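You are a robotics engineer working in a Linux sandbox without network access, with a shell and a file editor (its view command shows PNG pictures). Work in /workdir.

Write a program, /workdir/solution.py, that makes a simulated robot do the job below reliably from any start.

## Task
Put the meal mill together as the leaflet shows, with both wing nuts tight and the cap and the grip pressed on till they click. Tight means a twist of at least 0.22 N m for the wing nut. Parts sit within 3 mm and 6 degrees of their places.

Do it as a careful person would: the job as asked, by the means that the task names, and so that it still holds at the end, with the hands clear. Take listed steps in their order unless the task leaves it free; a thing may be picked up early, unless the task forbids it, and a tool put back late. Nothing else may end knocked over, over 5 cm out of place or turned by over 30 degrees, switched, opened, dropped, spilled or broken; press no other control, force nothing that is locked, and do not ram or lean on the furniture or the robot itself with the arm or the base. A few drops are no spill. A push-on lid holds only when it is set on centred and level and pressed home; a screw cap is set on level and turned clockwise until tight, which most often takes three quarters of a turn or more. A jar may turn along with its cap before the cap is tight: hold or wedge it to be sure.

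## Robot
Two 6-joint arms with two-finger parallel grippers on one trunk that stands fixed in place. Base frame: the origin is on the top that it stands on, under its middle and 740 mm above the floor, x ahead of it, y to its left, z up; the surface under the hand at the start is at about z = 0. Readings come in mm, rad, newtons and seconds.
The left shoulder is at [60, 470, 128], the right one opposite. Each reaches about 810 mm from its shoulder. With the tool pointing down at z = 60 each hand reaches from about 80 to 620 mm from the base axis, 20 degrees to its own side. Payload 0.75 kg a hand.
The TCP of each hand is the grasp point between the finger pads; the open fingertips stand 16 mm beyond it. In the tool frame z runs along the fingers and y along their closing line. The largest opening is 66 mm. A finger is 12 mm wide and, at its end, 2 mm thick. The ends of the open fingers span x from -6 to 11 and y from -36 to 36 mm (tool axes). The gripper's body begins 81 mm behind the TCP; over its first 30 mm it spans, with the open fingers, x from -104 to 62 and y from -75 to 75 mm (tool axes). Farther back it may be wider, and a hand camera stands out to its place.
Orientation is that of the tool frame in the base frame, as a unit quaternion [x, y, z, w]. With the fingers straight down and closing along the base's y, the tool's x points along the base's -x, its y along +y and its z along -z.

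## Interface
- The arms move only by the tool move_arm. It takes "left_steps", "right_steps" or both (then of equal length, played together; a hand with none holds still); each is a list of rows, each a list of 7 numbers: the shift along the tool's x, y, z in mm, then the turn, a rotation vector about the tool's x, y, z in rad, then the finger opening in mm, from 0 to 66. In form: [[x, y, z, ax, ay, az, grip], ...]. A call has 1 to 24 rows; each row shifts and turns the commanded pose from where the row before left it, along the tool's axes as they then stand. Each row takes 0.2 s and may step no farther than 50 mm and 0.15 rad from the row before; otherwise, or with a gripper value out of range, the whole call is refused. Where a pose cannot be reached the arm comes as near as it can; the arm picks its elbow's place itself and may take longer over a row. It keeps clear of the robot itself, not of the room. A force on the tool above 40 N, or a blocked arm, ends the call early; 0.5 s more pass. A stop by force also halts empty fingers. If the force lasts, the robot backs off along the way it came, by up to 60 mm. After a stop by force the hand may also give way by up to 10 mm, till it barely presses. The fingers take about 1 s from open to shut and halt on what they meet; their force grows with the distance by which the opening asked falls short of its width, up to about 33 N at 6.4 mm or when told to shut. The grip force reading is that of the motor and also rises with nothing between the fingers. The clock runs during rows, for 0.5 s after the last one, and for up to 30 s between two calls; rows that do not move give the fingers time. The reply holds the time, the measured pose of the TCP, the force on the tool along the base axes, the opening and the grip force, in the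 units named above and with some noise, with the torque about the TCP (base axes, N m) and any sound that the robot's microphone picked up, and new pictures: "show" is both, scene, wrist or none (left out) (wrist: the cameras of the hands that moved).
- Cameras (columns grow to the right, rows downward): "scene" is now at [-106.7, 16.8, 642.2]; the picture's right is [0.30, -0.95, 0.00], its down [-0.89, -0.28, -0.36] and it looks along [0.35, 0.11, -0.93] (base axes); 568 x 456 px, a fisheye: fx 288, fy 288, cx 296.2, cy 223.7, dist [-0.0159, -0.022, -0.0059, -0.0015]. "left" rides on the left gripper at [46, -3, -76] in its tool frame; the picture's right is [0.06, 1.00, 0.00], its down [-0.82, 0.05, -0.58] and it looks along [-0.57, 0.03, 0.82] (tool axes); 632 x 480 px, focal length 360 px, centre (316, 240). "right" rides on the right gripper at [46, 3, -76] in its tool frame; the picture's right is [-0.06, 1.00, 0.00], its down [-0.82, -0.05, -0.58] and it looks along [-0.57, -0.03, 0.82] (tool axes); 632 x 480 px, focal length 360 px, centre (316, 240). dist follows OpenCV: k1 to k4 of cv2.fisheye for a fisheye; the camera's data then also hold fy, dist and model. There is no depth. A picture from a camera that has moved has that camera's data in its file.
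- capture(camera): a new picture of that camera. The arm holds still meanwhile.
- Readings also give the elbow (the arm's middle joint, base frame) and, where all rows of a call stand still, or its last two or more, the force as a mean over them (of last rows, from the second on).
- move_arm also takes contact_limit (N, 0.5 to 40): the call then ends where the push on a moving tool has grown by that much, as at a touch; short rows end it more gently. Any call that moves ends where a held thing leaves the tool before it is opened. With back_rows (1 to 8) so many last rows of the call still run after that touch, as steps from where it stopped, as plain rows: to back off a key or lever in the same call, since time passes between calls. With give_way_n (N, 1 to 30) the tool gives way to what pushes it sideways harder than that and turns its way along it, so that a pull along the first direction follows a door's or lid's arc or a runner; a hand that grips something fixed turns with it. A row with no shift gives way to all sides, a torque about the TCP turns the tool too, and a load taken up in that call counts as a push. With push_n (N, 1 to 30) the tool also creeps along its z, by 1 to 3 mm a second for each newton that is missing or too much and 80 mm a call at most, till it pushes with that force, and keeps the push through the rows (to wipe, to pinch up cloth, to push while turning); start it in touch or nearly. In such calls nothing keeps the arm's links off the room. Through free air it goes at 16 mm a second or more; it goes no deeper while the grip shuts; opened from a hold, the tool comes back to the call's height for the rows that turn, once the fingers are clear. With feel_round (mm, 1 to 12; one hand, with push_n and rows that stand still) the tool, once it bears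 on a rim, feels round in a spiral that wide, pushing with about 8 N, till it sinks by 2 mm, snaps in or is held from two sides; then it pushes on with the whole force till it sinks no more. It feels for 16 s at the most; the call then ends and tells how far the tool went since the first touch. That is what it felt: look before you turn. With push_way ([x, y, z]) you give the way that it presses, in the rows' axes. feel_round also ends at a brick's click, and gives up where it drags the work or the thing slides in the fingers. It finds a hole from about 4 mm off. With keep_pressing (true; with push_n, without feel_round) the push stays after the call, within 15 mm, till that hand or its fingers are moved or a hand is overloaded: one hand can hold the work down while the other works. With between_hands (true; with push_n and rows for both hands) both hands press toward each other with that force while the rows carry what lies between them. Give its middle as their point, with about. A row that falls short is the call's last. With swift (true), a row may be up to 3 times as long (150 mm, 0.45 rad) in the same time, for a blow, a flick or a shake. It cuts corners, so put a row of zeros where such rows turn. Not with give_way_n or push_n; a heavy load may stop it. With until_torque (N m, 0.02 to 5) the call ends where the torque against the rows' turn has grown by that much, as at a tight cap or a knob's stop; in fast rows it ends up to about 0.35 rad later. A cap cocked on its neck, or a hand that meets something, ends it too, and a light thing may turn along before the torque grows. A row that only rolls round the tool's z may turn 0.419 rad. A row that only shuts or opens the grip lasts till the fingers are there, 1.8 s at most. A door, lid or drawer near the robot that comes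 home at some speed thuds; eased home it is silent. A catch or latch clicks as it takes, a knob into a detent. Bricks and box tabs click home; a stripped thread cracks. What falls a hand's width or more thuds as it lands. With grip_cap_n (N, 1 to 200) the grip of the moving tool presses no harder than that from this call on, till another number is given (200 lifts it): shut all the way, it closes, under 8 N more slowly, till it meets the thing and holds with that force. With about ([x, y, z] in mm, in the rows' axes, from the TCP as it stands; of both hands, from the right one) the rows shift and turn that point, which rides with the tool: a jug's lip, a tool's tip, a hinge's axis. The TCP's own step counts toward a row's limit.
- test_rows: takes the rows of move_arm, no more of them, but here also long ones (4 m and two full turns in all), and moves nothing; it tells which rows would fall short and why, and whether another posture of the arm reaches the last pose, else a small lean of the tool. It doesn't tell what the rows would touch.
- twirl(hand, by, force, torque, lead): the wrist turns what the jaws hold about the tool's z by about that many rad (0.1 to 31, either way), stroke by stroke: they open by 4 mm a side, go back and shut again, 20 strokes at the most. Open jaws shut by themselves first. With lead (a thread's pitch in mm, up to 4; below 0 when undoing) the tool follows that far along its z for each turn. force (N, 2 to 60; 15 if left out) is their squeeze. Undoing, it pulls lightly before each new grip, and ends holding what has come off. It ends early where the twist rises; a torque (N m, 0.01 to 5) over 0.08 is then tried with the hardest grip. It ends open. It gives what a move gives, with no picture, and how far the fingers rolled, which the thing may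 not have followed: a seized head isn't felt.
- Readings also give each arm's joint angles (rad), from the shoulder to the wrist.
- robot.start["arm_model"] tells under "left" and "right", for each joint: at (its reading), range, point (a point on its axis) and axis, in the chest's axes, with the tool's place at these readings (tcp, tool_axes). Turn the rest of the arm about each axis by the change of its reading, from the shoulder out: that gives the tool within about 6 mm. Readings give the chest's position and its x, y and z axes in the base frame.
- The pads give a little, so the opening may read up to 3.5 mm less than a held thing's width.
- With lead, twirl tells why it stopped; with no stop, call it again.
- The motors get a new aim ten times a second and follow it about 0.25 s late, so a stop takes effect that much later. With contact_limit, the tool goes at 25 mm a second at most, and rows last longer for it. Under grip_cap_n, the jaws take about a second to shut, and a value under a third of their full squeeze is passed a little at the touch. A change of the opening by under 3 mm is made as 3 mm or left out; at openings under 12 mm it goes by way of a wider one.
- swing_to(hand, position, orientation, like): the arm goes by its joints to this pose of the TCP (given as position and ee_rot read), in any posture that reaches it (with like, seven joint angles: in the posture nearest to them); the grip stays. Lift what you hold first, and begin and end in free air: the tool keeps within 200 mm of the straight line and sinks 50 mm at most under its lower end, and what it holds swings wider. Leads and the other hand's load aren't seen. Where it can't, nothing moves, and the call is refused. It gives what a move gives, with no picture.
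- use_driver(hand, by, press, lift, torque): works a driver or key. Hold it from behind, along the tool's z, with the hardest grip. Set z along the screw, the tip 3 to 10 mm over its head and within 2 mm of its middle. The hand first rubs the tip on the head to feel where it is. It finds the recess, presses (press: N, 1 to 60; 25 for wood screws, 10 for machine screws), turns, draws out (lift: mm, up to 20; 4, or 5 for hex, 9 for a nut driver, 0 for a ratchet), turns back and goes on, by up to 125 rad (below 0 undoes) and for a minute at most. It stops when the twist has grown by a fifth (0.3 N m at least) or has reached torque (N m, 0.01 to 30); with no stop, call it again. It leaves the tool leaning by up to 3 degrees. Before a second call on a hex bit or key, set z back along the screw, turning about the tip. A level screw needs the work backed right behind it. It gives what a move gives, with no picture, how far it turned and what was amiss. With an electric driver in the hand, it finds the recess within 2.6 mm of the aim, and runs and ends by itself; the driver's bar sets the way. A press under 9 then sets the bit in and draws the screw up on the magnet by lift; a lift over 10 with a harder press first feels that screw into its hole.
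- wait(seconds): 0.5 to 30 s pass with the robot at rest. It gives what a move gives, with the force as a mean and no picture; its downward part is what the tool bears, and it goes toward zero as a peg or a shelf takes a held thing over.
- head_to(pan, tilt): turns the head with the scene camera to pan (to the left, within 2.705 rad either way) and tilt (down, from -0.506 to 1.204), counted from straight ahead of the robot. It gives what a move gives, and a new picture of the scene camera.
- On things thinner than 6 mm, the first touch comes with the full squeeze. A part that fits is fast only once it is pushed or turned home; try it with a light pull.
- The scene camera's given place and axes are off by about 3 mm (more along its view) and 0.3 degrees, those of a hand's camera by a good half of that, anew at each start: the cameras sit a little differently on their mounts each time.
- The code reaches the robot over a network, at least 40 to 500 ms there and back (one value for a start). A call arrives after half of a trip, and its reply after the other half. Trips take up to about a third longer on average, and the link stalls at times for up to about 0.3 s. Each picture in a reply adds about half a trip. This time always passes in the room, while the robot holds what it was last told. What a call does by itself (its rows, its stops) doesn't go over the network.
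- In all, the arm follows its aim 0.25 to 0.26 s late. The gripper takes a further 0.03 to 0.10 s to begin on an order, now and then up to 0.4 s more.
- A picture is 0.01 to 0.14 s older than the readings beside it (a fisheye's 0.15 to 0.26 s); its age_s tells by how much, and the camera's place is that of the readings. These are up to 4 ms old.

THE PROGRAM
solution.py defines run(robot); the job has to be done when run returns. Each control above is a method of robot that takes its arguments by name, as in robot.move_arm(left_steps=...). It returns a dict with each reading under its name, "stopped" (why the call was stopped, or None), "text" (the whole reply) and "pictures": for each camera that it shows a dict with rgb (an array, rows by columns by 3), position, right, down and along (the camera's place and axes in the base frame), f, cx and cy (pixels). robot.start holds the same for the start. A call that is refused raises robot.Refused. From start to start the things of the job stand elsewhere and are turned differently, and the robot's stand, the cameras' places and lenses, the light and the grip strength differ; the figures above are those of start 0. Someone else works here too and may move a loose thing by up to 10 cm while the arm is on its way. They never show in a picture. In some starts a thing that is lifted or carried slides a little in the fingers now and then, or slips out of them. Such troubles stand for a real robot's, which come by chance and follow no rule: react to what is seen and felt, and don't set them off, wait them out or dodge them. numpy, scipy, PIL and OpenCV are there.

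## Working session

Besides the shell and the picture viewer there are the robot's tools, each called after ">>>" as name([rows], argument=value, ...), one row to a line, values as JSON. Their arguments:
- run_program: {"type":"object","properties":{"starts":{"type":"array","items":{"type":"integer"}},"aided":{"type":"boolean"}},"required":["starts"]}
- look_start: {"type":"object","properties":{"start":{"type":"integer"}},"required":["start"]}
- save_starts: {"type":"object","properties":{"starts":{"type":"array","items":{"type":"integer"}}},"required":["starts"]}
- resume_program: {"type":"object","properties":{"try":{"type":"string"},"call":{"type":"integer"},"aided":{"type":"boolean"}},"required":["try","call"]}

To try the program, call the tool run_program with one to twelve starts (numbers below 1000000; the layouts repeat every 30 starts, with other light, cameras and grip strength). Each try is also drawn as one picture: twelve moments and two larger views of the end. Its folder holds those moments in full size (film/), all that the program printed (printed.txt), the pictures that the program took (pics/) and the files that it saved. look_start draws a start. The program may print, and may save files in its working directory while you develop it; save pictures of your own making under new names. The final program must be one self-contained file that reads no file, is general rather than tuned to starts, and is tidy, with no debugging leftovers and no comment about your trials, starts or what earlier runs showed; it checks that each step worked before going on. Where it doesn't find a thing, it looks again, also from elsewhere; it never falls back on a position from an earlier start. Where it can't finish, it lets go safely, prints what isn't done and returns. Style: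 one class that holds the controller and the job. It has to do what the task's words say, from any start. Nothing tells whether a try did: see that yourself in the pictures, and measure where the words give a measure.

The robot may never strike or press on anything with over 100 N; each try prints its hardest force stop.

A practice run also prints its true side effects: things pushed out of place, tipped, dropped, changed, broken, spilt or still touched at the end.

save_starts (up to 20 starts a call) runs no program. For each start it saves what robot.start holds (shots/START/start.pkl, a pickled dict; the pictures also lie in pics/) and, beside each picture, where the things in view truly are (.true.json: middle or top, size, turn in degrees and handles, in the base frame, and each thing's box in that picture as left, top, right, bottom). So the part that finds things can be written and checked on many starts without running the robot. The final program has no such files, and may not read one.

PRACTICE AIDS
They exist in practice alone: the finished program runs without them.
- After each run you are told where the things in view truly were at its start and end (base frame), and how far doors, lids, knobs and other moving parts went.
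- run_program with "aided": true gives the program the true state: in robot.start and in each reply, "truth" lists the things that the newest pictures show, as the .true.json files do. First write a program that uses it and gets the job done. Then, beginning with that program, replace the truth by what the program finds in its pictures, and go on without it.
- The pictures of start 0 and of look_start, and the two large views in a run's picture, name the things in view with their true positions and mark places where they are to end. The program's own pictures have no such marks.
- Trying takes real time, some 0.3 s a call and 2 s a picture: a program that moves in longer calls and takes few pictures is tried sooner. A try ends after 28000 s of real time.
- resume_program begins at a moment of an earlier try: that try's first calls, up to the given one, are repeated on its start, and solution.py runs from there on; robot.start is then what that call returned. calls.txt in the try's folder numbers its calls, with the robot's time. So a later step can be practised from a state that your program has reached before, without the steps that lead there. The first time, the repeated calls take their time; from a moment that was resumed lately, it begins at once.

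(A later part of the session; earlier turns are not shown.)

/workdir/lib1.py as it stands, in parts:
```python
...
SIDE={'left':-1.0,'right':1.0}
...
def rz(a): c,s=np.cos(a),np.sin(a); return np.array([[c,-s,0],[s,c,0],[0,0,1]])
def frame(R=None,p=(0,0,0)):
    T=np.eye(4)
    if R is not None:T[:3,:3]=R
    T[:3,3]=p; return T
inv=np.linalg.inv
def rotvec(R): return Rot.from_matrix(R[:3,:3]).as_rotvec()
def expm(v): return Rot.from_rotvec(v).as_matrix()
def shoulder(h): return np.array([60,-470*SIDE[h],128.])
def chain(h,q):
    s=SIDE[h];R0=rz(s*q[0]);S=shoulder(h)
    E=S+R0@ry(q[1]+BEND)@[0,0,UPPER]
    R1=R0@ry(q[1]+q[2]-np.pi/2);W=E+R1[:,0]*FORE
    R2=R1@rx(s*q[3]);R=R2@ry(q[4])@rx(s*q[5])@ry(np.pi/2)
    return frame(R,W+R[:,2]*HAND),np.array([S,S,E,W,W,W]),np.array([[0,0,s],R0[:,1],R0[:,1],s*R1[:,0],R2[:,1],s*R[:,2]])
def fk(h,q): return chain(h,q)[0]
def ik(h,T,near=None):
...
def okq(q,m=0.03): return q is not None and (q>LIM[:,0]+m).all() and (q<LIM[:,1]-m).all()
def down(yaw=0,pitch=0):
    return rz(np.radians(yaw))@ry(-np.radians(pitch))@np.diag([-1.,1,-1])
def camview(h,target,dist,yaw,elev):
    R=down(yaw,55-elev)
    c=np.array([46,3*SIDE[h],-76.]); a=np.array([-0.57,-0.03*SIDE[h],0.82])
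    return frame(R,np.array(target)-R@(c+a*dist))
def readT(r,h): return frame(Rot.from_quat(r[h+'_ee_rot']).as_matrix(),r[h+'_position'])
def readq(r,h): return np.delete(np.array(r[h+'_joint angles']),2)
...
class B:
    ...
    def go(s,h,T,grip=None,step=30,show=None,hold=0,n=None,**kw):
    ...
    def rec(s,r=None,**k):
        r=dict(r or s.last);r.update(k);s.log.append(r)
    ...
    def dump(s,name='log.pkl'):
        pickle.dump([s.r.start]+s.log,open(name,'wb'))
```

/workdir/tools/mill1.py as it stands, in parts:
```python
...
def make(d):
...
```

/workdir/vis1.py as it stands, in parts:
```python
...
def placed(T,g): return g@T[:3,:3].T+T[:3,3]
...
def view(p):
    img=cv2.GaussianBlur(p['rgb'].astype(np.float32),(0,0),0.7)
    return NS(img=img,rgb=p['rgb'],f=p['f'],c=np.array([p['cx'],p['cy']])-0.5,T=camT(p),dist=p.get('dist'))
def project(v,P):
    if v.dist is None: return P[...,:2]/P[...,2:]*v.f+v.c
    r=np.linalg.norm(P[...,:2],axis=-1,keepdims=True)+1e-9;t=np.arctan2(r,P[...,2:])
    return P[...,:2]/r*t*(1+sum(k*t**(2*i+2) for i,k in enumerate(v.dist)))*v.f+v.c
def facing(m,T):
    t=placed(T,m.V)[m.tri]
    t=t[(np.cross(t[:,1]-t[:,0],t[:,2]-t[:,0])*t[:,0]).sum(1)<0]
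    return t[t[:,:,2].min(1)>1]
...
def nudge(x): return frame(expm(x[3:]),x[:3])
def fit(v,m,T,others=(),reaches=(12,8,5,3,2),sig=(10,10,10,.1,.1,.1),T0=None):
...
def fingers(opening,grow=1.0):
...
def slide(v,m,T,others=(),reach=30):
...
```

```bash
cd /workdir; cat >> vis1.py <<'E'
def rays(v,u):
    d=(np.asarray(u,float)-v.c)/v.f
    if v.dist is not None:
        r=np.linalg.norm(d,axis=-1,keepdims=True)+1e-9;t=r.copy()
        for _ in range(8): t=r/(1+sum(k*t**(2*i+2) for i,k in enumerate(v.dist)))
        d=d/r*np.tan(np.minimum(t,1.5))
    return np.concatenate([d,np.ones(d.shape[:-1]+(1,))],-1)@v.T[:3,:3].T
def ground(v,u,z=0):
    d=rays(v,u);return v.T[:3,3]+d*((z-v.T[2,3])/np.minimum(d[...,2:],-1e-6))
def find_mill(v,m):
    c=v.img+4;red=(c[...,0]>1.9*c[...,1])&(c[...,0]>1.7*c[...,2])&(c[...,0]>35)
    P=ground(v,np.dstack(np.mgrid[:c.shape[0],:c.shape[1]][::-1]),40)
    red&=(P[...,0]>100)&(P[...,0]<650)&(abs(P[...,1])<450)
    n,lab,st,cen=cv2.connectedComponentsWithStats(cv2.morphologyEx(red.astype(np.uint8),cv2.MORPH_OPEN,np.ones((5,5))))
    k=1+st[1:,4].argmax();p=ground(v,cen[k],45);best=None
    for yaw in np.radians(np.arange(-40,41,10)):
        T,s=slide(v,m,inv(v.T)@frame(rz(yaw),[p[0],p[1],0]),reach=10)
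        W=v.T@T;p1=ground(v,project(v,T[:3,3]),0)
        T,q,n=fit(v,m,inv(v.T)@frame(rz(yaw),p1),reaches=(4,3,2,1.5),sig=(10,10,.01,1e-4,1e-4,.2))
        if best is None or q>best[0]: best=q,v.T@T
    return best
E
cat > tools/mill3.py <<'E'
from mill1 import *
d=pickle.load(open('mill_d.pkl','rb'));m=make(NS(**d))
for s in range(30):
    v=view(pickle.load(open(f'shots/{s}/start.pkl','rb'))['pictures']['scene'])
    q,W=find_mill(v,m);print(s,'%.2f'%q,W[:2,3].round(),np.degrees(rotvec(W))[2].round(1),end=' | ')
E
python3 tools/mill3.py
cat > solution.py <<'E'
import sys,os
sys.path[:0]=['/workdir','/workdir/tools']
from mill1 import *
def run(robot):
    b=B(robot);b.verbose=False
    m=make(NS(**pickle.load(open('/workdir/mill_d.pkl','rb'))))
    q,M=find_mill(view(robot.start['pictures']['scene']),m)
    rng=np.random.default_rng(1)
    for h in SIDE:
        s=SIDE[h];b.go(h,frame(down(50*s),[200,-380*s,320]))
    for h in SIDE:
        s=SIDE[h];n=0
        for tr in range(3000):
            tgt=M[:3,3]+[0,0,60]+rng.normal(size=3)*[30,30,10]
            T=camview(h,tgt,rng.uniform(220,450),s*rng.uniform(-40,150),rng.uniform(15,80))
            T[:3,:3]=T[:3,:3]@rz(rng.normal()*0.15)
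            p=T[:3,3];q=ik(h,T)
            if not okq(q,0.1) or abs(q[4])<0.4 or p[2]<250 or p[0]<130 or p[0]>430 or T[2,2]>-0.6: continue
            W=p-T[:3,2]*200
            if np.hypot(W[0]+60,W[1])<170 or (W[0]>430): continue
            if b.go(h,T,show='wrist',hold=2,step=40) is None: continue
            b.log[-1]['M']=M
            n+=1
            if n==26:break
        b.go(h,frame(down(50*s),[200,-380*s,320]))
    b.dump()
E
```

```text
0 0.56 [340. -27.] 0.4 | 1 0.51 [337.  69.] 1.2 | 2 0.61 [345. -30.] 0.6 | 3 0.50 [341. -28.] 0.9 | 4 0.55 [349. -26.] 0.6 | 5 0.55 [342. -26.] 1.1 | 6 0.59 [290. -79.] -0.2 | 7 0.53 [336. -28.] -0.6 | 8 0.58 [ 342. -138.] 0.2 | 9 0.58 [340. -27.] 0.1 | 10 0.60 [342.  69.] 0.8 | 11 0.57 [336. -28.] 0.6 | 12 0.60 [347. -33.] -0.2 | 13 0.56 [345.  74.] -0.9 | 14 0.60 [339. -33.] 0.1 | 15 0.55 [344.  68.] -0.0 | 16 0.52 [337. -26.] 0.8 | 17 0.54 [332. -30.] 0.3 | 18 0.53 [342.  69.] 0.1 | 19 0.58 [ 332. -131.] -0.1 | 20 0.55 [340.  24.] -0.2 | 21 0.60 [ 346. -134.] 1.0 | 22 0.54 [344. 173.] -1.6 | 23 0.53 [334. -25.] 1.2 | 24 0.57 [340. -23.] 0.4 | 25 0.57 [291.  23.] -0.0 | 26 0.58 [343.  25.] -0.4 | 27 0.63 [334.  19.] 0.1 | 28 0.59 [349. -32.] -0.2 | 29 0.57 [294. -80.] -1.1 | 
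```

>>> run_program(starts=[2,7,12])

```text
start 2: the program ran to its end; ended at 126 s after 56 calls; force stops 0; side effects: none; picture: runs/008_start2/film.png
truly, at the start (base frame, mm): meal pan middle [374.0, -295.0, 17.0], turned 5.0 degrees; mill shaft middle [153.0, 100.0, 104.0], turned -91.0 degrees; cone burr middle [289.0, -160.0, 17.0], turned 64.0 degrees; ring burr middle [281.0, -493.0, 14.0], turned -116.0 degrees; feed worm middle [178.0, -109.0, 16.0], turned -47.0 degrees; hopper middle [381.0, 141.0, 33.0], turned 96.0 degrees; spacer middle [156.0, 371.0, 10.0], turned 125.0 degrees; spacer middle [148.0, -46.0, 10.0], turned 133.0 degrees; bridge middle [460.0, -250.0, 17.0], turned -90.0 degrees; bush middle [483.0, 75.0, 11.0], turned 11.0 degrees; setting ring middle [526.0, -74.0, 7.0], turned 142.0 degrees; crank middle [520.0, -275.0, 23.0], turned 87.0 degrees; wing nut middle [243.0, -10.0, 8.0], turned 158.0 degrees; wing nut middle [446.0, 353.0, 8.0], turned 113.0 degrees; crank grip middle [375.0, 278.0, 15.0], turned 19.0 degrees; shaft cap middle [279.0, -353.0, 10.0], turned 19.0 degrees
truly, at the end (base frame, mm): meal pan middle [374.0, -295.0, 17.0], turned 5.0 degrees; mill shaft middle [153.0, 100.0, 104.0], turned -91.0 degrees; cone burr middle [289.0, -160.0, 17.0], turned 64.0 degrees; ring burr middle [281.0, -493.0, 14.0], turned -116.0 degrees; feed worm middle [178.0, -109.0, 16.0], turned -47.0 degrees; hopper middle [381.0, 141.0, 33.0], turned 96.0 degrees; spacer middle [156.0, 371.0, 10.0], turned 125.0 degrees; spacer middle [148.0, -46.0, 10.0], turned 133.0 degrees; bridge middle [460.0, -250.0, 17.0], turned -90.0 degrees; bush middle [483.0, 75.0, 11.0], turned 11.0 degrees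; setting ring middle [526.0, -74.0, 7.0], turned 142.0 degrees; crank middle [520.0, -275.0, 23.0], turned 87.0 degrees; wing nut middle [243.0, -10.0, 8.0], turned 158.0 degrees; wing nut middle [446.0, 353.0, 8.0], turned 113.0 degrees; crank grip middle [375.0, 278.0, 15.0], turned 19.0 degrees; shaft cap middle [279.0, -353.0, 10.0], turned 19.0 degrees
UNREACHABLE right [189.64 -14.93 290.21] None

start 7: the program ran to its end; ended at 151 s after 56 calls; force stops 0; side effects: none; picture: runs/008_start7/film.png
truly, at the start (base frame, mm): meal pan middle [351.0, -448.0, 17.0], turned 119.0 degrees; mill shaft middle [247.0, 181.0, 104.0], turned -85.0 degrees; cone burr middle [572.0, -131.0, 17.0], turned -121.0 degrees; ring burr middle [44.0, -226.0, 14.0], turned 92.0 degrees; feed worm middle [322.0, -223.0, 16.0], turned 33.0 degrees; hopper middle [394.0, 208.0, 33.0], turned -87.0 degrees; spacer middle [215.0, 14.0, 10.0], turned 123.0 degrees; spacer middle [228.0, -26.0, 10.0], turned -47.0 degrees; bridge middle [448.0, -247.0, 17.0], turned -72.0 degrees; bush middle [454.0, -86.0, 11.0], turned 7.0 degrees; setting ring middle [158.0, -224.0, 7.0], turned 70.0 degrees; crank middle [485.0, 3.0, 23.0], turned 90.0 degrees; wing nut middle [236.0, 400.0, 8.0], turned 12.0 degrees; wing nut middle [177.0, 59.0, 8.0], turned -88.0 degrees; crank grip middle [96.0, 168.0, 15.0], turned 36.0 degrees; shaft cap middle [283.0, -169.0, 10.0], turned -99.0 degrees
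truly, at the end (base frame, mm): meal pan middle [351.0, -448.0, 17.0], turned 119.0 degrees; mill shaft middle [247.0, 181.0, 104.0], turned -85.0 degrees; cone burr middle [572.0, -131.0, 17.0], turned -121.0 degrees; ring burr middle [44.0, -226.0, 14.0], turned 92.0 degrees; feed worm middle [322.0, -223.0, 16.0], turned 33.0 degrees; hopper middle [394.0, 208.0, 33.0], turned -87.0 degrees; spacer middle [215.0, 14.0, 10.0], turned 123.0 degrees; spacer middle [228.0, -26.0, 10.0], turned -47.0 degrees; bridge middle [448.0, -247.0, 17.0], turned -72.0 degrees; bush middle [454.0, -86.0, 11.0], turned 7.0 degrees; setting ring middle [158.0, -224.0, 7.0], turned 70.0 degrees; crank middle [485.0, 3.0, 23.0], turned 90.0 degrees; wing nut middle [236.0, 400.0, 8.0], turned 12.0 degrees; wing nut middle [177.0, 59.0, 8.0], turned -88.0 degrees; crank grip middle [96.0, 168.0, 15.0], turned 36.0 degrees; shaft cap middle [283.0, -169.0, 10.0], turned -99.0 degrees
UNREACHABLE right [180.49 -12.87 290.21] [ 1.01  0.78  0.21 -0.31  2.24 -0.82]

start 12: the program ran to its end; ended at 134 s after 56 calls; force stops 0; side effects: none; picture: runs/008_start12/film.png
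truly, at the start (base frame, mm): meal pan middle [175.0, -96.0, 17.0], turned 80.0 degrees; mill shaft middle [277.0, 181.0, 104.0], turned -96.0 degrees; cone burr middle [444.0, -122.0, 17.0], turned -51.0 degrees; ring burr middle [155.0, -259.0, 14.0], turned -102.0 degrees; feed worm middle [318.0, -177.0, 16.0], turned 25.0 degrees; hopper middle [406.0, 211.0, 33.0], turned -77.0 degrees; spacer middle [155.0, 165.0, 10.0], turned -100.0 degrees; spacer middle [424.0, 14.0, 10.0], turned 25.0 degrees; bridge middle [427.0, -287.0, 17.0], turned -78.0 degrees; bush middle [172.0, 272.0, 23.0], turned -57.0 degrees; setting ring middle [31.0, -306.0, 7.0], turned 93.0 degrees; crank middle [297.0, -265.0, 23.0], turned 148.0 degrees; wing nut middle [245.0, 371.0, 8.0], turned 14.0 degrees; wing nut middle [183.0, -6.0, 8.0], turned -108.0 degrees; crank grip middle [340.0, 369.0, 15.0], turned -101.0 degrees; shaft cap middle [527.0, -231.0, 10.0], turned 95.0 degrees
truly, at the end (base frame, mm): meal pan middle [175.0, -96.0, 17.0], turned 80.0 degrees; mill shaft middle [277.0, 181.0, 104.0], turned -96.0 degrees; cone burr middle [444.0, -122.0, 17.0], turned -51.0 degrees; ring burr middle [155.0, -259.0, 14.0], turned -102.0 degrees; feed worm middle [318.0, -177.0, 16.0], turned 25.0 degrees; hopper middle [406.0, 211.0, 33.0], turned -77.0 degrees; spacer middle [155.0, 165.0, 10.0], turned -100.0 degrees; spacer middle [424.0, 14.0, 10.0], turned 25.0 degrees; bridge middle [427.0, -287.0, 17.0], turned -78.0 degrees; bush middle [172.0, 272.0, 23.0], turned -57.0 degrees; setting ring middle [31.0, -306.0, 7.0], turned 93.0 degrees; crank middle [297.0, -265.0, 23.0], turned 148.0 degrees; wing nut middle [245.0, 371.0, 8.0], turned 14.0 degrees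; wing nut middle [183.0, -6.0, 8.0], turned -108.0 degrees; crank grip middle [340.0, 369.0, 15.0], turned -101.0 degrees; shaft cap middle [527.0, -231.0, 10.0], turned 95.0 degrees
UNREACHABLE right [192.17 -17.5  290.21] None
```

```bash
cd /workdir; ls runs
```

```text
003_start2
004_start2
005_start2
006_start2
007_start2
008_start12
008_start2
008_start7
```

```bash
cd /workdir; cat > tools/cal1.py <<'E'
from mill1 import *
d=pickle.load(open('mill_d.pkl','rb'));m=make(NS(**d))
for run in sys.argv[1:]:
    L=pickle.load(open(f'runs/{run}/log.pkl','rb'));out=[]
    for r in L[1:]:
        if 'M' not in r: continue
        h=r['hand'];v=view(r['pictures'][h]);C=inv(readT(r,h))@v.T
        fm=[facing(fingers(66,2),inv(C))]
        T,s=slide(v,m,inv(v.T)@r['M'],fm,55)
        T,q,n=fit(v,m,T,fm,reaches=(14,10,7,5,3,2,2),sig=(30,30,30,.2,.2,.2))
        out.append(dict(h=h,q=readq(r,h),qc=ik(h,r['cmd']),T=T,C=C,M=r['M'],inl=q,n=n,camT=v.T,read=readT(r,h)))
    print(run,[round(float(o['inl']),2) for o in out])
    pickle.dump(out,open(f'runs/{run}/cal.pkl','wb'))
E
python3 tools/cal1.py 008_start2 008_start7 008_start12
cat > tools/cal2.py <<'E'
import sys; sys.path[:0]=['/workdir','/workdir/tools']
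from vis1 import *
from scipy.optimize import least_squares
def load(h,q):
    T,P,A=chain(h,q);pts=[(0.8,P[1]*.3+P[2]*.7,2),(0.75,P[2]*.45+P[3]*.55,3),(0.8,placed(T,np.array([-10,0,-110.])),6)]
    return np.array([sum(np.cross(p-P[j],[0,0,-9.81e-3*w])@A[j] for w,p,n in pts if j<n) for j in range(6)])
def run(O,terms):
    sz=dict(off=6,flex=6,cam=6,base=6,gain=6,lash=6,fric=6)
    def unpack(x):
        M=frame(rz(x[2]/100),[x[0],x[1],0]);o=3;A={}
        for h in SIDE:
            A[h]={k:np.zeros(6) for k in sz}
            for k in terms: A[h][k]=x[o:o+6];o+=6
        return M,A
    tau=[load(o['h'],o['q']) for o in O]
    sc=np.array([1,1,1,1e-3,1e-3,1e-3])
    def res(x):
        M,A=unpack(x);r=[]
        for o,t in zip(O,tau):
            a=A[o['h']];q=o['q']+1e-3*(a['off']+a['flex']*t+a['gain']*o['q']+a['lash']*np.tanh(t/0.05)+a['fric']*np.tanh((o['qc']-o['q'])/0.003))
            S=frame(None,shoulder(o['h']))
            Tt=S@nudge(a['base']*sc)@inv(S)@fk(o['h'],q);Tm=M@inv(o['T'])@inv(o['C']@nudge(a['cam']*sc))
            r.append(np.r_[Tt[:3,3]-Tm[:3,3],rotvec(Tt@inv(Tm))*200])
        return np.r_[np.ravel(r),x[3:]*0.02]
    x0=np.r_[O[0]['M'][:2,3],0,np.zeros(12*len(terms))]
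    s=least_squares(res,x0,loss='soft_l1');M,A=unpack(s.x);r=s.fun[:6*len(O)].reshape(-1,6)
    print(terms,'M',s.x[:3],O[0]['M'][:2,3])
    for h in SIDE:
        k=np.array([o['h']==h for o in O]);print('  ',h,'rms',np.sqrt((r[k]**2).mean(0))*[1,1,1,.286,.286,.286],' '.join('%s%s'%(t,np.round(A[h][t],1)) for t in terms))
if __name__=='__main__':
  for name in sys.argv[1:]:
    O=[o for o in pickle.load(open(f'runs/{name}/cal.pkl','rb')) if o['inl']>0.45 and o['n']>400];print(name,len(O))
    for terms in (['off','cam'],['off','flex','cam'],['off','flex','cam','base']): run(O,terms)
E
python3 tools/cal2.py 008_start2 008_start7 008_start12
```

```text
008_start2 [0.51, 0.52, 0.52, 0.63, 0.57, 0.52, 0.58, 0.56, 0.62, 0.57, 0.61, 0.52, 0.57, 0.51, 0.55, 0.49, 0.52, 0.61, 0.55, 0.57, 0.58, 0.57, 0.61, 0.6, 0.5, 0.53, 0.55, 0.64, 0.58, 0.59, 0.62, 0.61, 0.65, 0.64, 0.66, 0.62, 0.68, 0.62, 0.61, 0.66, 0.65, 0.66, 0.64, 0.63, 0.65, 0.65, 0.6, 0.59, 0.58, 0.61, 0.68, 0.6]
008_start7 [0.61, 0.59, 0.64, 0.61, 0.69, 0.62, 0.62, 0.62, 0.64, 0.69, 0.67, 0.64, 0.62, 0.64, 0.58, 0.61, 0.65, 0.59, 0.61, 0.67, 0.56, 0.62, 0.61, 0.61, 0.68, 0.65, 0.59, 0.49, 0.51, 0.55, 0.53, 0.57, 0.53, 0.48, 0.58, 0.58, 0.61, 0.58, 0.55, 0.54, 0.56, 0.51, 0.61, 0.57, 0.55, 0.56, 0.46, 0.62, 0.61, 0.57, 0.63, 0.55]
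008_start12 [0.68, 0.69, 0.66, 0.74, 0.72, 0.67, 0.7, 0.72, 0.72, 0.67, 0.68, 0.69, 0.73, 0.62, 0.66, 0.63, 0.68, 0.73, 0.66, 0.73, 0.65, 0.67, 0.74, 0.69, 0.74, 0.73, 0.67, 0.62, 0.56, 0.63, 0.56, 0.57, 0.64, 0.61, 0.64, 0.68, 0.6, 0.63, 0.69, 0.65, 0.61, 0.68, 0.65, 0.64, 0.65, 0.61, 0.68, 0.67, 0.61, 0.68, 0.6, 0.56]
008_start2 52
['off', 'cam'] M [341.93 -32.25  -0.28] [344.75 -30.27]
   left rms [0.79 0.59 1.16 0.13 0.13 0.12] off[-28.4  -2.3   3.5  73.2   3.1 -17.3] cam[ 3.  -0.9 -1.7 -3.7 -8.4 12. ]
   right rms [0.47 0.67 0.57 0.13 0.09 0.09] off[ -9.7  -2.6   1.4  11.7  -2.2 -15.1] cam[-1.3  1.8 -3.7 -3.5  5.6 -8.6]
['off', 'flex', 'cam'] M [341.47 -32.57  -0.33] [344.75 -30.27]
   left rms [0.79 0.55 1.07 0.14 0.13 0.12] off[-27.5  -4.5 -34.   73.1   7.5 -16.6] flex[-0.   0.6  9.2  6.6  0.4 -1.5] cam[ 2.9 -1.4 -0.9 -4.6 -8.5 12.1]
   right rms [0.51 0.61 0.56 0.12 0.1  0.09] off[ -9.2  -7.2 -16.6  11.6   0.8 -14.6] flex[-0.   0.6  4.5  5.5  3.6  1.9] cam[-1.2  1.2 -2.9 -3.6  5.4 -8.1]
['off', 'flex', 'cam', 'base'] M [339.37 -35.92  -0.82] [344.75 -30.27]
   left rms [0.58 0.52 0.71 0.13 0.11 0.1 ] off[ -8.7   3.2 -46.6  79.1  10.8 -11.9] flex[ -0.   -0.2   9.7  -9.7 -14.2  -0.5] cam[ 1.7  2.2 -5.1 -4.8 -9.3  8.8] base[ 3.7  2.8 -5.7  8.8 -4.6  8.7]
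   right rms [0.41 0.47 0.52 0.11 0.08 0.09] off[ -5.2   3.8 -19.6   9.   -0.5 -11.3] flex[0.  1.1 5.6 8.9 4.7 2.5] cam[-0.6  1.7 -1.7  0.2  4.8 -8.9] base[-3.7 -2.8  0.3 15.3 -5.9 -5.2]
008_start7 52
['off', 'cam'] M [346.2  -29.83   0.03] [335.59 -28.21]
   left rms [0.56 0.42 0.61 0.09 0.11 0.13] off[  8.6   4.4   3.4 -27.5 -23.2  12.5] cam[ 2.1  0.4 -1.2 -5.1  7.3 -9.4]
   right rms [0.74 0.76 1.12 0.14 0.15 0.14] off[ -3.2  -7.    6.8   6.5 -35.4  31.8] cam[  0.1   0.4  -7.5  -4.7 -17.8  21.5]
['off', 'flex', 'cam'] M [345.19 -30.61  -0.13] [335.59 -28.21]
   left rms [0.55 0.41 0.59 0.09 0.12 0.13] off[ 10.8   3.3 -16.7 -27.5 -21.6  12.4] flex[-0.   0.3  5.1  0.4 -5.6 -4. ] cam[ 1.9  0.4 -1.  -5.1  7.7 -9.9]
   right rms [0.8  0.71 1.09 0.12 0.15 0.13] off[ -2.4 -14.9  10.2   6.6 -32.4  33.2] flex[-0.   0.7 -0.9 15.8  6.7 -2.3] cam[  0.4  -0.4  -6.3  -4.5 -18.2  22.7]
['off', 'flex', 'cam', 'base'] M [346.1  -31.2    0.29] [335.59 -28.21]
   left rms [0.52 0.4  0.43 0.11 0.12 0.13] off[  3.2   6.5 -13.2 -24.6 -20.6  12.8] flex[ 0.   0.6  4.2  7.3 -2.  -4. ] cam[  1.9   0.5  -0.2  -3.5   6.3 -10.8] base[-0.  -1.5 -0.5 -4.4 -7.4 -3.2]
   right rms [0.79 0.5  0.51 0.13 0.11 0.12] off[  0.5  -9.1   6.6  -2.6 -24.9  29.9] flex[ 0.   1.  -1.8  8.1  3.3 -2.7] cam[  0.1   0.8  -7.9  -1.5 -20.6  21.2] base[ 0.   1.5 -4.6 14.9  3.7  0.5]
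008_start12 52
['off', 'cam'] M [345.   -31.05  -0.61] [347.27 -32.84]
   left rms [0.53 0.49 0.48 0.09 0.09 0.08] off[  7.1   2.2  -4.2  -1.9 -26.4  28.7] cam[ -0.4  -1.6  -1.8  -1.1  12.5 -23.8]
   right rms [0.77 0.59 0.61 0.16 0.1  0.11] off[-13.3   3.6  -2.5  18.1   4.9 -42.9] cam[ -2.5  -1.3  -4.4  -5.6  24.7 -29.8]
['off', 'flex', 'cam'] M [344.59 -30.2   -0.51] [347.27 -32.84]
   left rms [0.55 0.43 0.47 0.08 0.08 0.09] off[  7.   -3.2 -13.5  -2.2 -22.5  29.2] flex[-0.   0.7  2.  12.2  9.8 -0.5] cam[ -0.7  -2.5  -0.8  -2.4  12.6 -24.2]
   right rms [0.76 0.59 0.59 0.16 0.08 0.11] off[-11.7   5.  -14.4  18.1   4.6 -43. ] flex[ 0.   0.   3.1 -8.8 -2.4 -0.4] cam[ -2.4  -1.1  -4.6  -5.4  24.2 -29.5]
['off', 'flex', 'cam', 'base'] M [344.12 -27.53   0.4 ] [347.27 -32.84]
   left rms [0.5  0.38 0.36 0.09 0.08 0.09] off[ -0.2   1.3 -17.7  -3.4 -23.9  29.6] flex[ 0.   1.   3.9 16.3  9.6 -0.8] cam[ -1.1  -2.4   0.5   0.5  14.2 -24.1] base[-4.7  0.2  0.5 -9.8 -3.   0.2]
   right rms [0.64 0.59 0.59 0.17 0.08 0.1 ] off[ -0.8  12.7 -14.9  19.6   3.8 -42.6] flex[-0.   0.5  4.   3.9  3.6 -0.5] cam[ -2.1  -1.5  -2.5  -2.7  24.1 -28.2] base[ 4.7 -0.2  1.3 11.2 -9.4 -0.8]
```

```bash
cd /workdir; cat > solution.py <<'E'
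import sys,os
sys.path[:0]=['/workdir','/workdir/tools']
from lib1 import *
def run(robot):
    b=B(robot);b.verbose=False
    h='right';rng=np.random.default_rng(1)
    T0=frame(down(50,30),[320,-60,260])
    b.go(h,T0)
    def rows(Ts,tag,T,hold=0):
        R=[];c=b.cmd[h]
        for t in Ts:
            D=inv(c)@t;R.append([*map(float,D[:3,3]),*map(float,rotvec(D)),66]);c=t
        R+=[[0]*6+[66]]*hold
        b.last=robot.move_arm(right_steps=R);b.cmd[h]=c;b.rec(tag=tag,cmd=T,hand=h)
    up=lambda T,z:frame(None,[0,0,z])@T
    for k in range(12): rows([T0],'still',T0)
    for k in range(12): rows([up(T0,15)]*3+[up(T0,z) for z in(12,9,6,3,0)],'same',T0)
    def rnd(): return frame(None,rng.normal(size=3)*2)@T0@frame(expm(rng.normal(size=3)*0.01))
    for k in range(16):
        T=rnd();rows([up(T,15)]*3+[up(T,z) for z in(12,9,6,3,0)],'slow',T)
    for k in range(16):
        T=rnd();rows([up(T,15)]*3+[T],'jump',T)
    for k in range(16):
        T=rnd();q=ik(h,T);a=np.array([1,1,1,1,1,1.])*0.03
        rows([fk(h,q+a)]*3+[T],'jjump',T)
    for k in range(16):
        T=rnd();q=ik(h,T);a=np.array([1,1,1,1,1,1.])*0.03
        rows([fk(h,q+a)]*3+[fk(h,q+a*f) for f in(.8,.6,.4,.2,0)],'jslow',T)
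    for k in range(16):
        T=rnd();q=ik(h,T);a=np.array([1,1.5,1.2,1,1,1.])*0.02
        rows([fk(h,q+a*f*(-1)**i) for i,f in enumerate(np.linspace(1,0.1,14))]+[T],'dither',T)
    for k in range(16):
        T=rnd();q=ik(h,T);a=np.array([1,1.5,1.2,1,1,1.])*0.02
        rows([fk(h,q+a*f*(-1)**i) for i,f in enumerate(np.linspace(1,0.1,10)) for _ in(0,1)]+[T],'dither2',T)
    b.dump()
E
cat > tools/rep.py <<'E'
import sys; sys.path.insert(0,'/workdir')
from lib1 import *
L=pickle.load(open(sys.argv[1],'rb'));h='right'
for tag in dict.fromkeys(r.get('tag') for r in L[2:]):
    S=[r for r in L if r.get('tag')==tag]
    e=np.array([readq(r,h)-ik(h,r['cmd']) for r in S])*1e3;p=np.array([readT(r,h)[:3,3]-r['cmd'][:3,3] for r in S])
    print('%8s'%tag,'q mean',e.mean(0).round(1),'sd',e.std(0).round(1),'p mean',p.mean(0).round(1),'sd',p.std(0).round(2))
E
```

```text
(no output)
```

>>> run_program(starts=[2])

```text
start 2: the program crashed; ended at 151 s after 90 calls; force stops 0; side effects: none; picture: runs/009_start2/film.png
truly, at the start (base frame, mm): meal pan middle [374.0, -295.0, 17.0], turned 5.0 degrees; mill shaft middle [153.0, 100.0, 104.0], turned -91.0 degrees; cone burr middle [289.0, -160.0, 17.0], turned 64.0 degrees; ring burr middle [281.0, -493.0, 14.0], turned -116.0 degrees; feed worm middle [178.0, -109.0, 16.0], turned -47.0 degrees; hopper middle [381.0, 141.0, 33.0], turned 96.0 degrees; spacer middle [156.0, 371.0, 10.0], turned 125.0 degrees; spacer middle [148.0, -46.0, 10.0], turned 133.0 degrees; bridge middle [460.0, -250.0, 17.0], turned -90.0 degrees; bush middle [483.0, 75.0, 11.0], turned 11.0 degrees; setting ring middle [526.0, -74.0, 7.0], turned 142.0 degrees; crank middle [520.0, -275.0, 23.0], turned 87.0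 degrees; wing nut middle [243.0, -10.0, 8.0], turned 158.0 degrees; wing nut middle [446.0, 353.0, 8.0], turned 113.0 degrees; crank grip middle [375.0, 278.0, 15.0], turned 19.0 degrees; shaft cap middle [279.0, -353.0, 10.0], turned 19.0 degrees
truly, at the end (base frame, mm): meal pan middle [374.0, -295.0, 17.0], turned 5.0 degrees; mill shaft middle [153.0, 100.0, 104.0], turned -91.0 degrees; cone burr middle [289.0, -160.0, 17.0], turned 64.0 degrees; ring burr middle [281.0, -493.0, 14.0], turned -116.0 degrees; feed worm middle [178.0, -109.0, 16.0], turned -47.0 degrees; hopper middle [381.0, 141.0, 33.0], turned 96.0 degrees; spacer middle [156.0, 371.0, 10.0], turned 125.0 degrees; spacer middle [148.0, -46.0, 10.0], turned 133.0 degrees; bridge middle [460.0, -250.0, 17.0], turned -90.0 degrees; bush middle [483.0, 75.0, 11.0], turned 11.0 degrees; setting ring middle [526.0, -74.0, 7.0], turned 142.0 degrees; crank middle [520.0, -275.0, 23.0], turned 87.0 degrees; wing nut middle [243.0, -10.0, 8.0], turned 158.0 degrees; wing nut middle [446.0, 353.0, 8.0], turned 113.0 degrees; crank grip middle [375.0, 278.0, 15.0], turned 19.0 degrees; shaft cap middle [279.0, -353.0, 10.0], turned 19.0 degrees
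Traceback (most recent call last):
  File "solution.py", line 31, in run
    rows([fk(h,q+a*f*(-1)**i) for i,f in enumerate(np.linspace(1,0.1,14))]+[T],'dither',T)
    ~~~~^^^^^^^^^^^^^^^^^^^^^^^^^^^^^^^^^^^^^^^^^^^^^^^^^^^^^^^^^^^^^^^^^^^^^^^^^^^^^^^^^^
  File "solution.py", line 14, in rows
    b.last=robot.move_arm(right_steps=R);b.cmd[h]=c;b.rec(tag=tag,cmd=T,hand=h)
           ~~~~~~~~~~~~~~^^^^^^^^^^^^^^^
Refused: row 2 steps farther than a row can; nothing moved
```

```bash
cd /workdir; python3 tools/rep.py runs/009_start2/log.pkl
```

```text
Traceback (most recent call last):
  File "/workdir/tools/rep.py", line 3, in <module>
    L=pickle.load(open(sys.argv[1],'rb'));h='right'
                  ~~~~^^^^^^^^^^^^^^^^^^
FileNotFoundError: [Errno 2] No such file or directory: 'runs/009_start2/log.pkl'
```

```bash
cd /workdir; sed -i 's/a=np.array(\[1,1.5,1.2,1,1,1.\])\*0.02/a=np.array([1,1.3,-1.1,.6,.6,.8])*0.016/' solution.py; sed -i 's/        b.last=robot.move_arm(right_steps=R);/        b.dump();b.last=robot.move_arm(right_steps=R);/' solution.py
```

```text
(no output)
```

>>> run_program(starts=[2])

```text
start 2: the program ran to its end; ended at 283 s after 121 calls; force stops 0; side effects: none; picture: runs/010_start2/film.png
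truly, at the start (base frame, mm): meal pan middle [374.0, -295.0, 17.0], turned 5.0 degrees; mill shaft middle [153.0, 100.0, 104.0], turned -91.0 degrees; cone burr middle [289.0, -160.0, 17.0], turned 64.0 degrees; ring burr middle [281.0, -493.0, 14.0], turned -116.0 degrees; feed worm middle [178.0, -109.0, 16.0], turned -47.0 degrees; hopper middle [381.0, 141.0, 33.0], turned 96.0 degrees; spacer middle [156.0, 371.0, 10.0], turned 125.0 degrees; spacer middle [148.0, -46.0, 10.0], turned 133.0 degrees; bridge middle [460.0, -250.0, 17.0], turned -90.0 degrees; bush middle [483.0, 75.0, 11.0], turned 11.0 degrees; setting ring middle [526.0, -74.0, 7.0], turned 142.0 degrees; crank middle [520.0, -275.0, 23.0], turned 87.0 degrees; wing nut middle [243.0, -10.0, 8.0], turned 158.0 degrees; wing nut middle [446.0, 353.0, 8.0], turned 113.0 degrees; crank grip middle [375.0, 278.0, 15.0], turned 19.0 degrees; shaft cap middle [279.0, -353.0, 10.0], turned 19.0 degrees
truly, at the end (base frame, mm): meal pan middle [374.0, -295.0, 17.0], turned 5.0 degrees; mill shaft middle [153.0, 100.0, 104.0], turned -91.0 degrees; cone burr middle [289.0, -160.0, 17.0], turned 64.0 degrees; ring burr middle [281.0, -493.0, 14.0], turned -116.0 degrees; feed worm middle [178.0, -109.0, 16.0], turned -47.0 degrees; hopper middle [381.0, 141.0, 33.0], turned 96.0 degrees; spacer middle [156.0, 371.0, 10.0], turned 125.0 degrees; spacer middle [148.0, -46.0, 10.0], turned 133.0 degrees; bridge middle [460.0, -250.0, 17.0], turned -90.0 degrees; bush middle [483.0, 75.0, 11.0], turned 11.0 degrees; setting ring middle [526.0, -74.0, 7.0], turned 142.0 degrees; crank middle [520.0, -275.0, 23.0], turned 87.0 degrees; wing nut middle [243.0, -10.0, 8.0], turned 158.0 degrees; wing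 nut middle [446.0, 353.0, 8.0], turned 113.0 degrees; crank grip middle [375.0, 278.0, 15.0], turned 19.0 degrees; shaft cap middle [279.0, -353.0, 10.0], turned 19.0 degrees
```

```bash
cd /workdir; python3 tools/rep.py runs/010_start2/log.pkl
```

```text
   still q mean [  0.6  -6.3   5.8 -11.2   3.   12.7] sd [0.9 0.  3.2 0.  4.2 0. ] p mean [ 0.3 -2.7  1.1] sd [0.16 0.34 1.05]
    same q mean [ 2.1  1.  -6.  -5.4  6.3  0.4] sd [0.  1.1 2.4 1.8 0.9 4.4] p mean [0.1 0.1 1.4] sd [0.27 0.46 0.89]
    slow q mean [ 3.3  6.9 -5.2 -3.7  5.7 -2.4] sd [3.2 7.1 3.2 2.5 2.8 2.8] p mean [-0.4  1.2 -1.7] sd [1.4  1.13 3.61]
    jump q mean [-0.  10.2 -8.7 -2.1  9.2 -5.7] sd [3.8 5.7 4.3 3.5 4.1 4.7] p mean [ 0.9  0.8 -2.3] sd [1.53 1.08 3.24]
   jjump q mean [ 4.6 15.8 12.5 -1.3  6.7  4.4] sd [2.2 3.6 7.5 2.7 5.3 3. ] p mean [ -2.2   0.  -13.3] sd [0.81 0.82 1.09]
   jslow q mean [ 5.6 14.2 15.4  0.1  1.7  3. ] sd [1.3 2.1 3.5 1.6 2.8 1.8] p mean [ -2.7   0.5 -12.9] sd [0.61 0.56 0.84]
  dither q mean [ 1.5  5.5  9.4 -5.4 -1.9  1.6] sd [0.9 3.8 3.1 2.7 2.2 2.9] p mean [-0.2 -0.4 -6.2] sd [0.66 0.94 1.1 ]
 dither2 q mean [ 1.7  6.9  8.8 -4.7 -3.1  1.5] sd [1.9 2.9 3.8 3.  3.2 3.3] p mean [-0.   0.1 -6.4] sd [0.79 1.01 0.77]
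```

```bash
cd /workdir; python3 - <<'E'
import sys; sys.path.insert(0,'/workdir')
from lib1 import *
L=pickle.load(open('runs/010_start2/log.pkl','rb'));h='right'
for tag in('still','same','jslow'):
  for r in [r for r in L if r.get('tag')==tag][:12]:
    print(tag,'%.1f'%r['clock'],((readq(r,h)-ik(h,r['cmd']))*1e3).round(),readT(r,h)[:3,3]-r['cmd'][:3,3],r['right_wrist_force'],r['right_moment'])
print(ik(h,r['cmd']))
E
```

```text
still 2.9 [  0.  -6.   1. -11.   9.  13.] [ 0.5 -3.1  2.9] [0.0, -0.1, 3.9] [-0.06, 0.09, -0.12]
still 3.7 [  0.  -6.   1. -11.   9.  13.] [ 0.5 -3.1  2.7] [0.8, 0.4, 2.7] [-0.09, 0.08, -0.09]
still 4.5 [  0.  -6.   3. -11.   9.  13.] [ 0.4 -3.1  2.5] [0.5, 0.3, 2.1] [-0.03, 0.07, -0.07]
still 5.2 [  0.  -6.   3. -11.   9.  13.] [ 0.  -3.3  2. ] [0.6, -0.4, 1.7] [-0.04, 0.08, -0.12]
still 6.0 [  0.  -6.   6. -11.   2.  13.] [ 0.4 -2.4  1.3] [1.1, 1.1, 3.1] [-0.06, 0.08, -0.07]
still 6.7 [  0.  -6.   8. -11.  -0.  13.] [ 0.5 -2.5  0.7] [1.6, 0.5, 3.4] [-0.08, 0.08, -0.02]
still 7.5 [  0.  -6.   8. -11.  -0.  13.] [ 0.4 -2.5  0.6] [1.5, 1.4, 2.2] [-0.08, 0.1, -0.08]
still 8.3 [  0.  -6.   8. -11.  -0.  13.] [ 0.4 -2.5  0.4] [0.2, 1.6, 1.9] [-0.02, 0.04, -0.07]
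still 9.0 [  0.  -6.   8. -11.  -0.  13.] [ 0.3 -2.5  0.3] [0.7, 1.1, 1.8] [-0.01, 0.01, -0.1]
still 9.8 [  2.  -6.   8. -11.  -0.  13.] [ 0.2 -2.4  0.2] [0.8, 1.1, 1.5] [-0.05, 0.05, -0.06]
still 10.6 [  2.  -6.  10. -11.  -0.  13.] [ 0.2 -2.4  0.1] [1.1, 0.2, 1.8] [-0.03, 0.04, -0.02]
still 11.3 [  2.  -6.  10. -11.  -0.  13.] [ 0.1 -2.4  0. ] [0.1, 0.1, 2.9] [0.02, 0.04, -0.02]
same 13.5 [ 2. -1. -4. -9.  7.  9.] [ 0.4 -0.8  2.1] [-0.2, 1.3, 4.2] [-0.06, 0.03, -0.01]
same 15.6 [ 2. -1. -6. -9.  6.  9.] [ 0.7 -0.6  2.7] [0.7, 1.0, 3.1] [-0.09, 0.07, -0.06]
same 17.8 [ 2.  1. -8. -5.  7.  4.] [ 0.3 -0.2  2.3] [0.1, 1.1, 3.1] [-0.1, 0.07, -0.08]
same 20.0 [ 2.  1. -4. -5.  7.  2.] [-0.1 -0.5  1. ] [1.4, 2.2, 3.2] [-0.1, 0.06, -0.02]
same 22.2 [  2.   1. -10.  -5.   7.   2.] [0.1 0.4 2.7] [-0.4, 1.6, 2.7] [-0.09, 0.02, 0.02]
same 24.3 [ 2.  2. -4. -5.  6. -0.] [0.  0.2 0.8] [1.9, 2.7, 2.3] [-0.07, 0.07, -0.01]
same 26.5 [ 2.  2. -3. -4.  6. -3.] [-0.3  0.2  0.3] [1.1, 2.7, 3.5] [-0.07, 0.07, 0.06]
same 28.7 [ 2.  2. -4. -4.  7. -3.] [-0.2  0.3  0.7] [2.3, 1.9, 2.8] [-0.11, 0.07, 0.04]
same 30.8 [ 2.  2. -6. -4.  6. -3.] [0.  0.7 1.1] [1.1, 1.6, 3.1] [-0.08, 0.07, 0.01]
same 33.0 [ 2.  2. -4. -4.  7. -3.] [-0.2  0.2  0.4] [2.5, 3.3, 3.5] [-0.09, 0.12, 0.09]
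same 35.2 [  2.   2. -10.  -4.   7.  -3.] [0.  0.6 2.1] [0.7, 3.2, 3.4] [-0.1, 0.05, 0.02]
same 37.3 [ 2.  2. -4. -4.  4. -3.] [0.2 0.3 0.4] [0.5, 1.7, 3.1] [-0.1, 0.04, -0.04]
jslow 117.9 [ 5. 18.  9.  1.  6.  2.] [ -1.92   1.55 -12.95] [-0.4, 1.0, -3.1] [0.11, 0.06, -0.06]
jslow 120.0 [ 5. 16. 15.  0.  1.  3.] [ -2.47   0.57 -13.43] [0.8, 0.4, -2.4] [-0.04, 0.16, -0.09]
jslow 122.2 [ 6. 16. 11. -2. -1.  5.] [ -2.41   1.32 -11.84] [2.4, 4.3, -0.5] [-0.06, 0.15, -0.09]
jslow 124.3 [ 5. 15. 13. -1.  5.  3.] [ -2.38   0.4  -12.25] [-0.3, 0.8, -3.5] [-0.01, 0.17, -0.07]
jslow 126.5 [ 6. 16. 15.  1.  3.  3.] [ -3.23   0.82 -13.57] [-0.8, 1.3, -3.0] [-0.02, 0.14, -0.08]
jslow 128.7 [ 8. 14. 20.  1.  2.  2.] [ -3.97   0.12 -15.24] [0.3, 0.9, -2.7] [-0.03, 0.19, -0.07]
jslow 130.8 [ 7. 12. 19. -2.  1.  6.] [ -3.75   0.79 -13.26] [0.1, 1.6, -2.9] [-0.05, 0.14, -0.07]
jslow 133.0 [ 3. 16.  9.  1.  8.  3.] [ -1.88   0.37 -12.45] [0.0, 1.6, -2.2] [-0.05, 0.12, -0.1]
jslow 135.1 [ 7.  9. 18.  1. -1.  3.] [ -3.67  -0.2  -12.64] [0.1, 1.8, -1.6] [-0.03, 0.18, -0.11]
jslow 137.3 [ 4. 13. 18.  2.  3. -0.] [ -2.77  -0.21 -13.61] [0.3, 0.6, -3.0] [0.04, 0.07, -0.06]
jslow 139.4 [ 5. 13. 19.  1. -1.  5.] [ -2.69   0.13 -13.09] [-0.3, 1.1, -3.3] [-0.03, 0.12, -0.1]
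jslow 141.6 [ 8. 16. 15. -4. -2.  6.] [ -2.15   1.57 -13.06] [0.8, 2.0, -2.6] [-0.04, 0.13, -0.07]
[ 1.03  0.1   1.43 -0.07  1.11  0.16]
```

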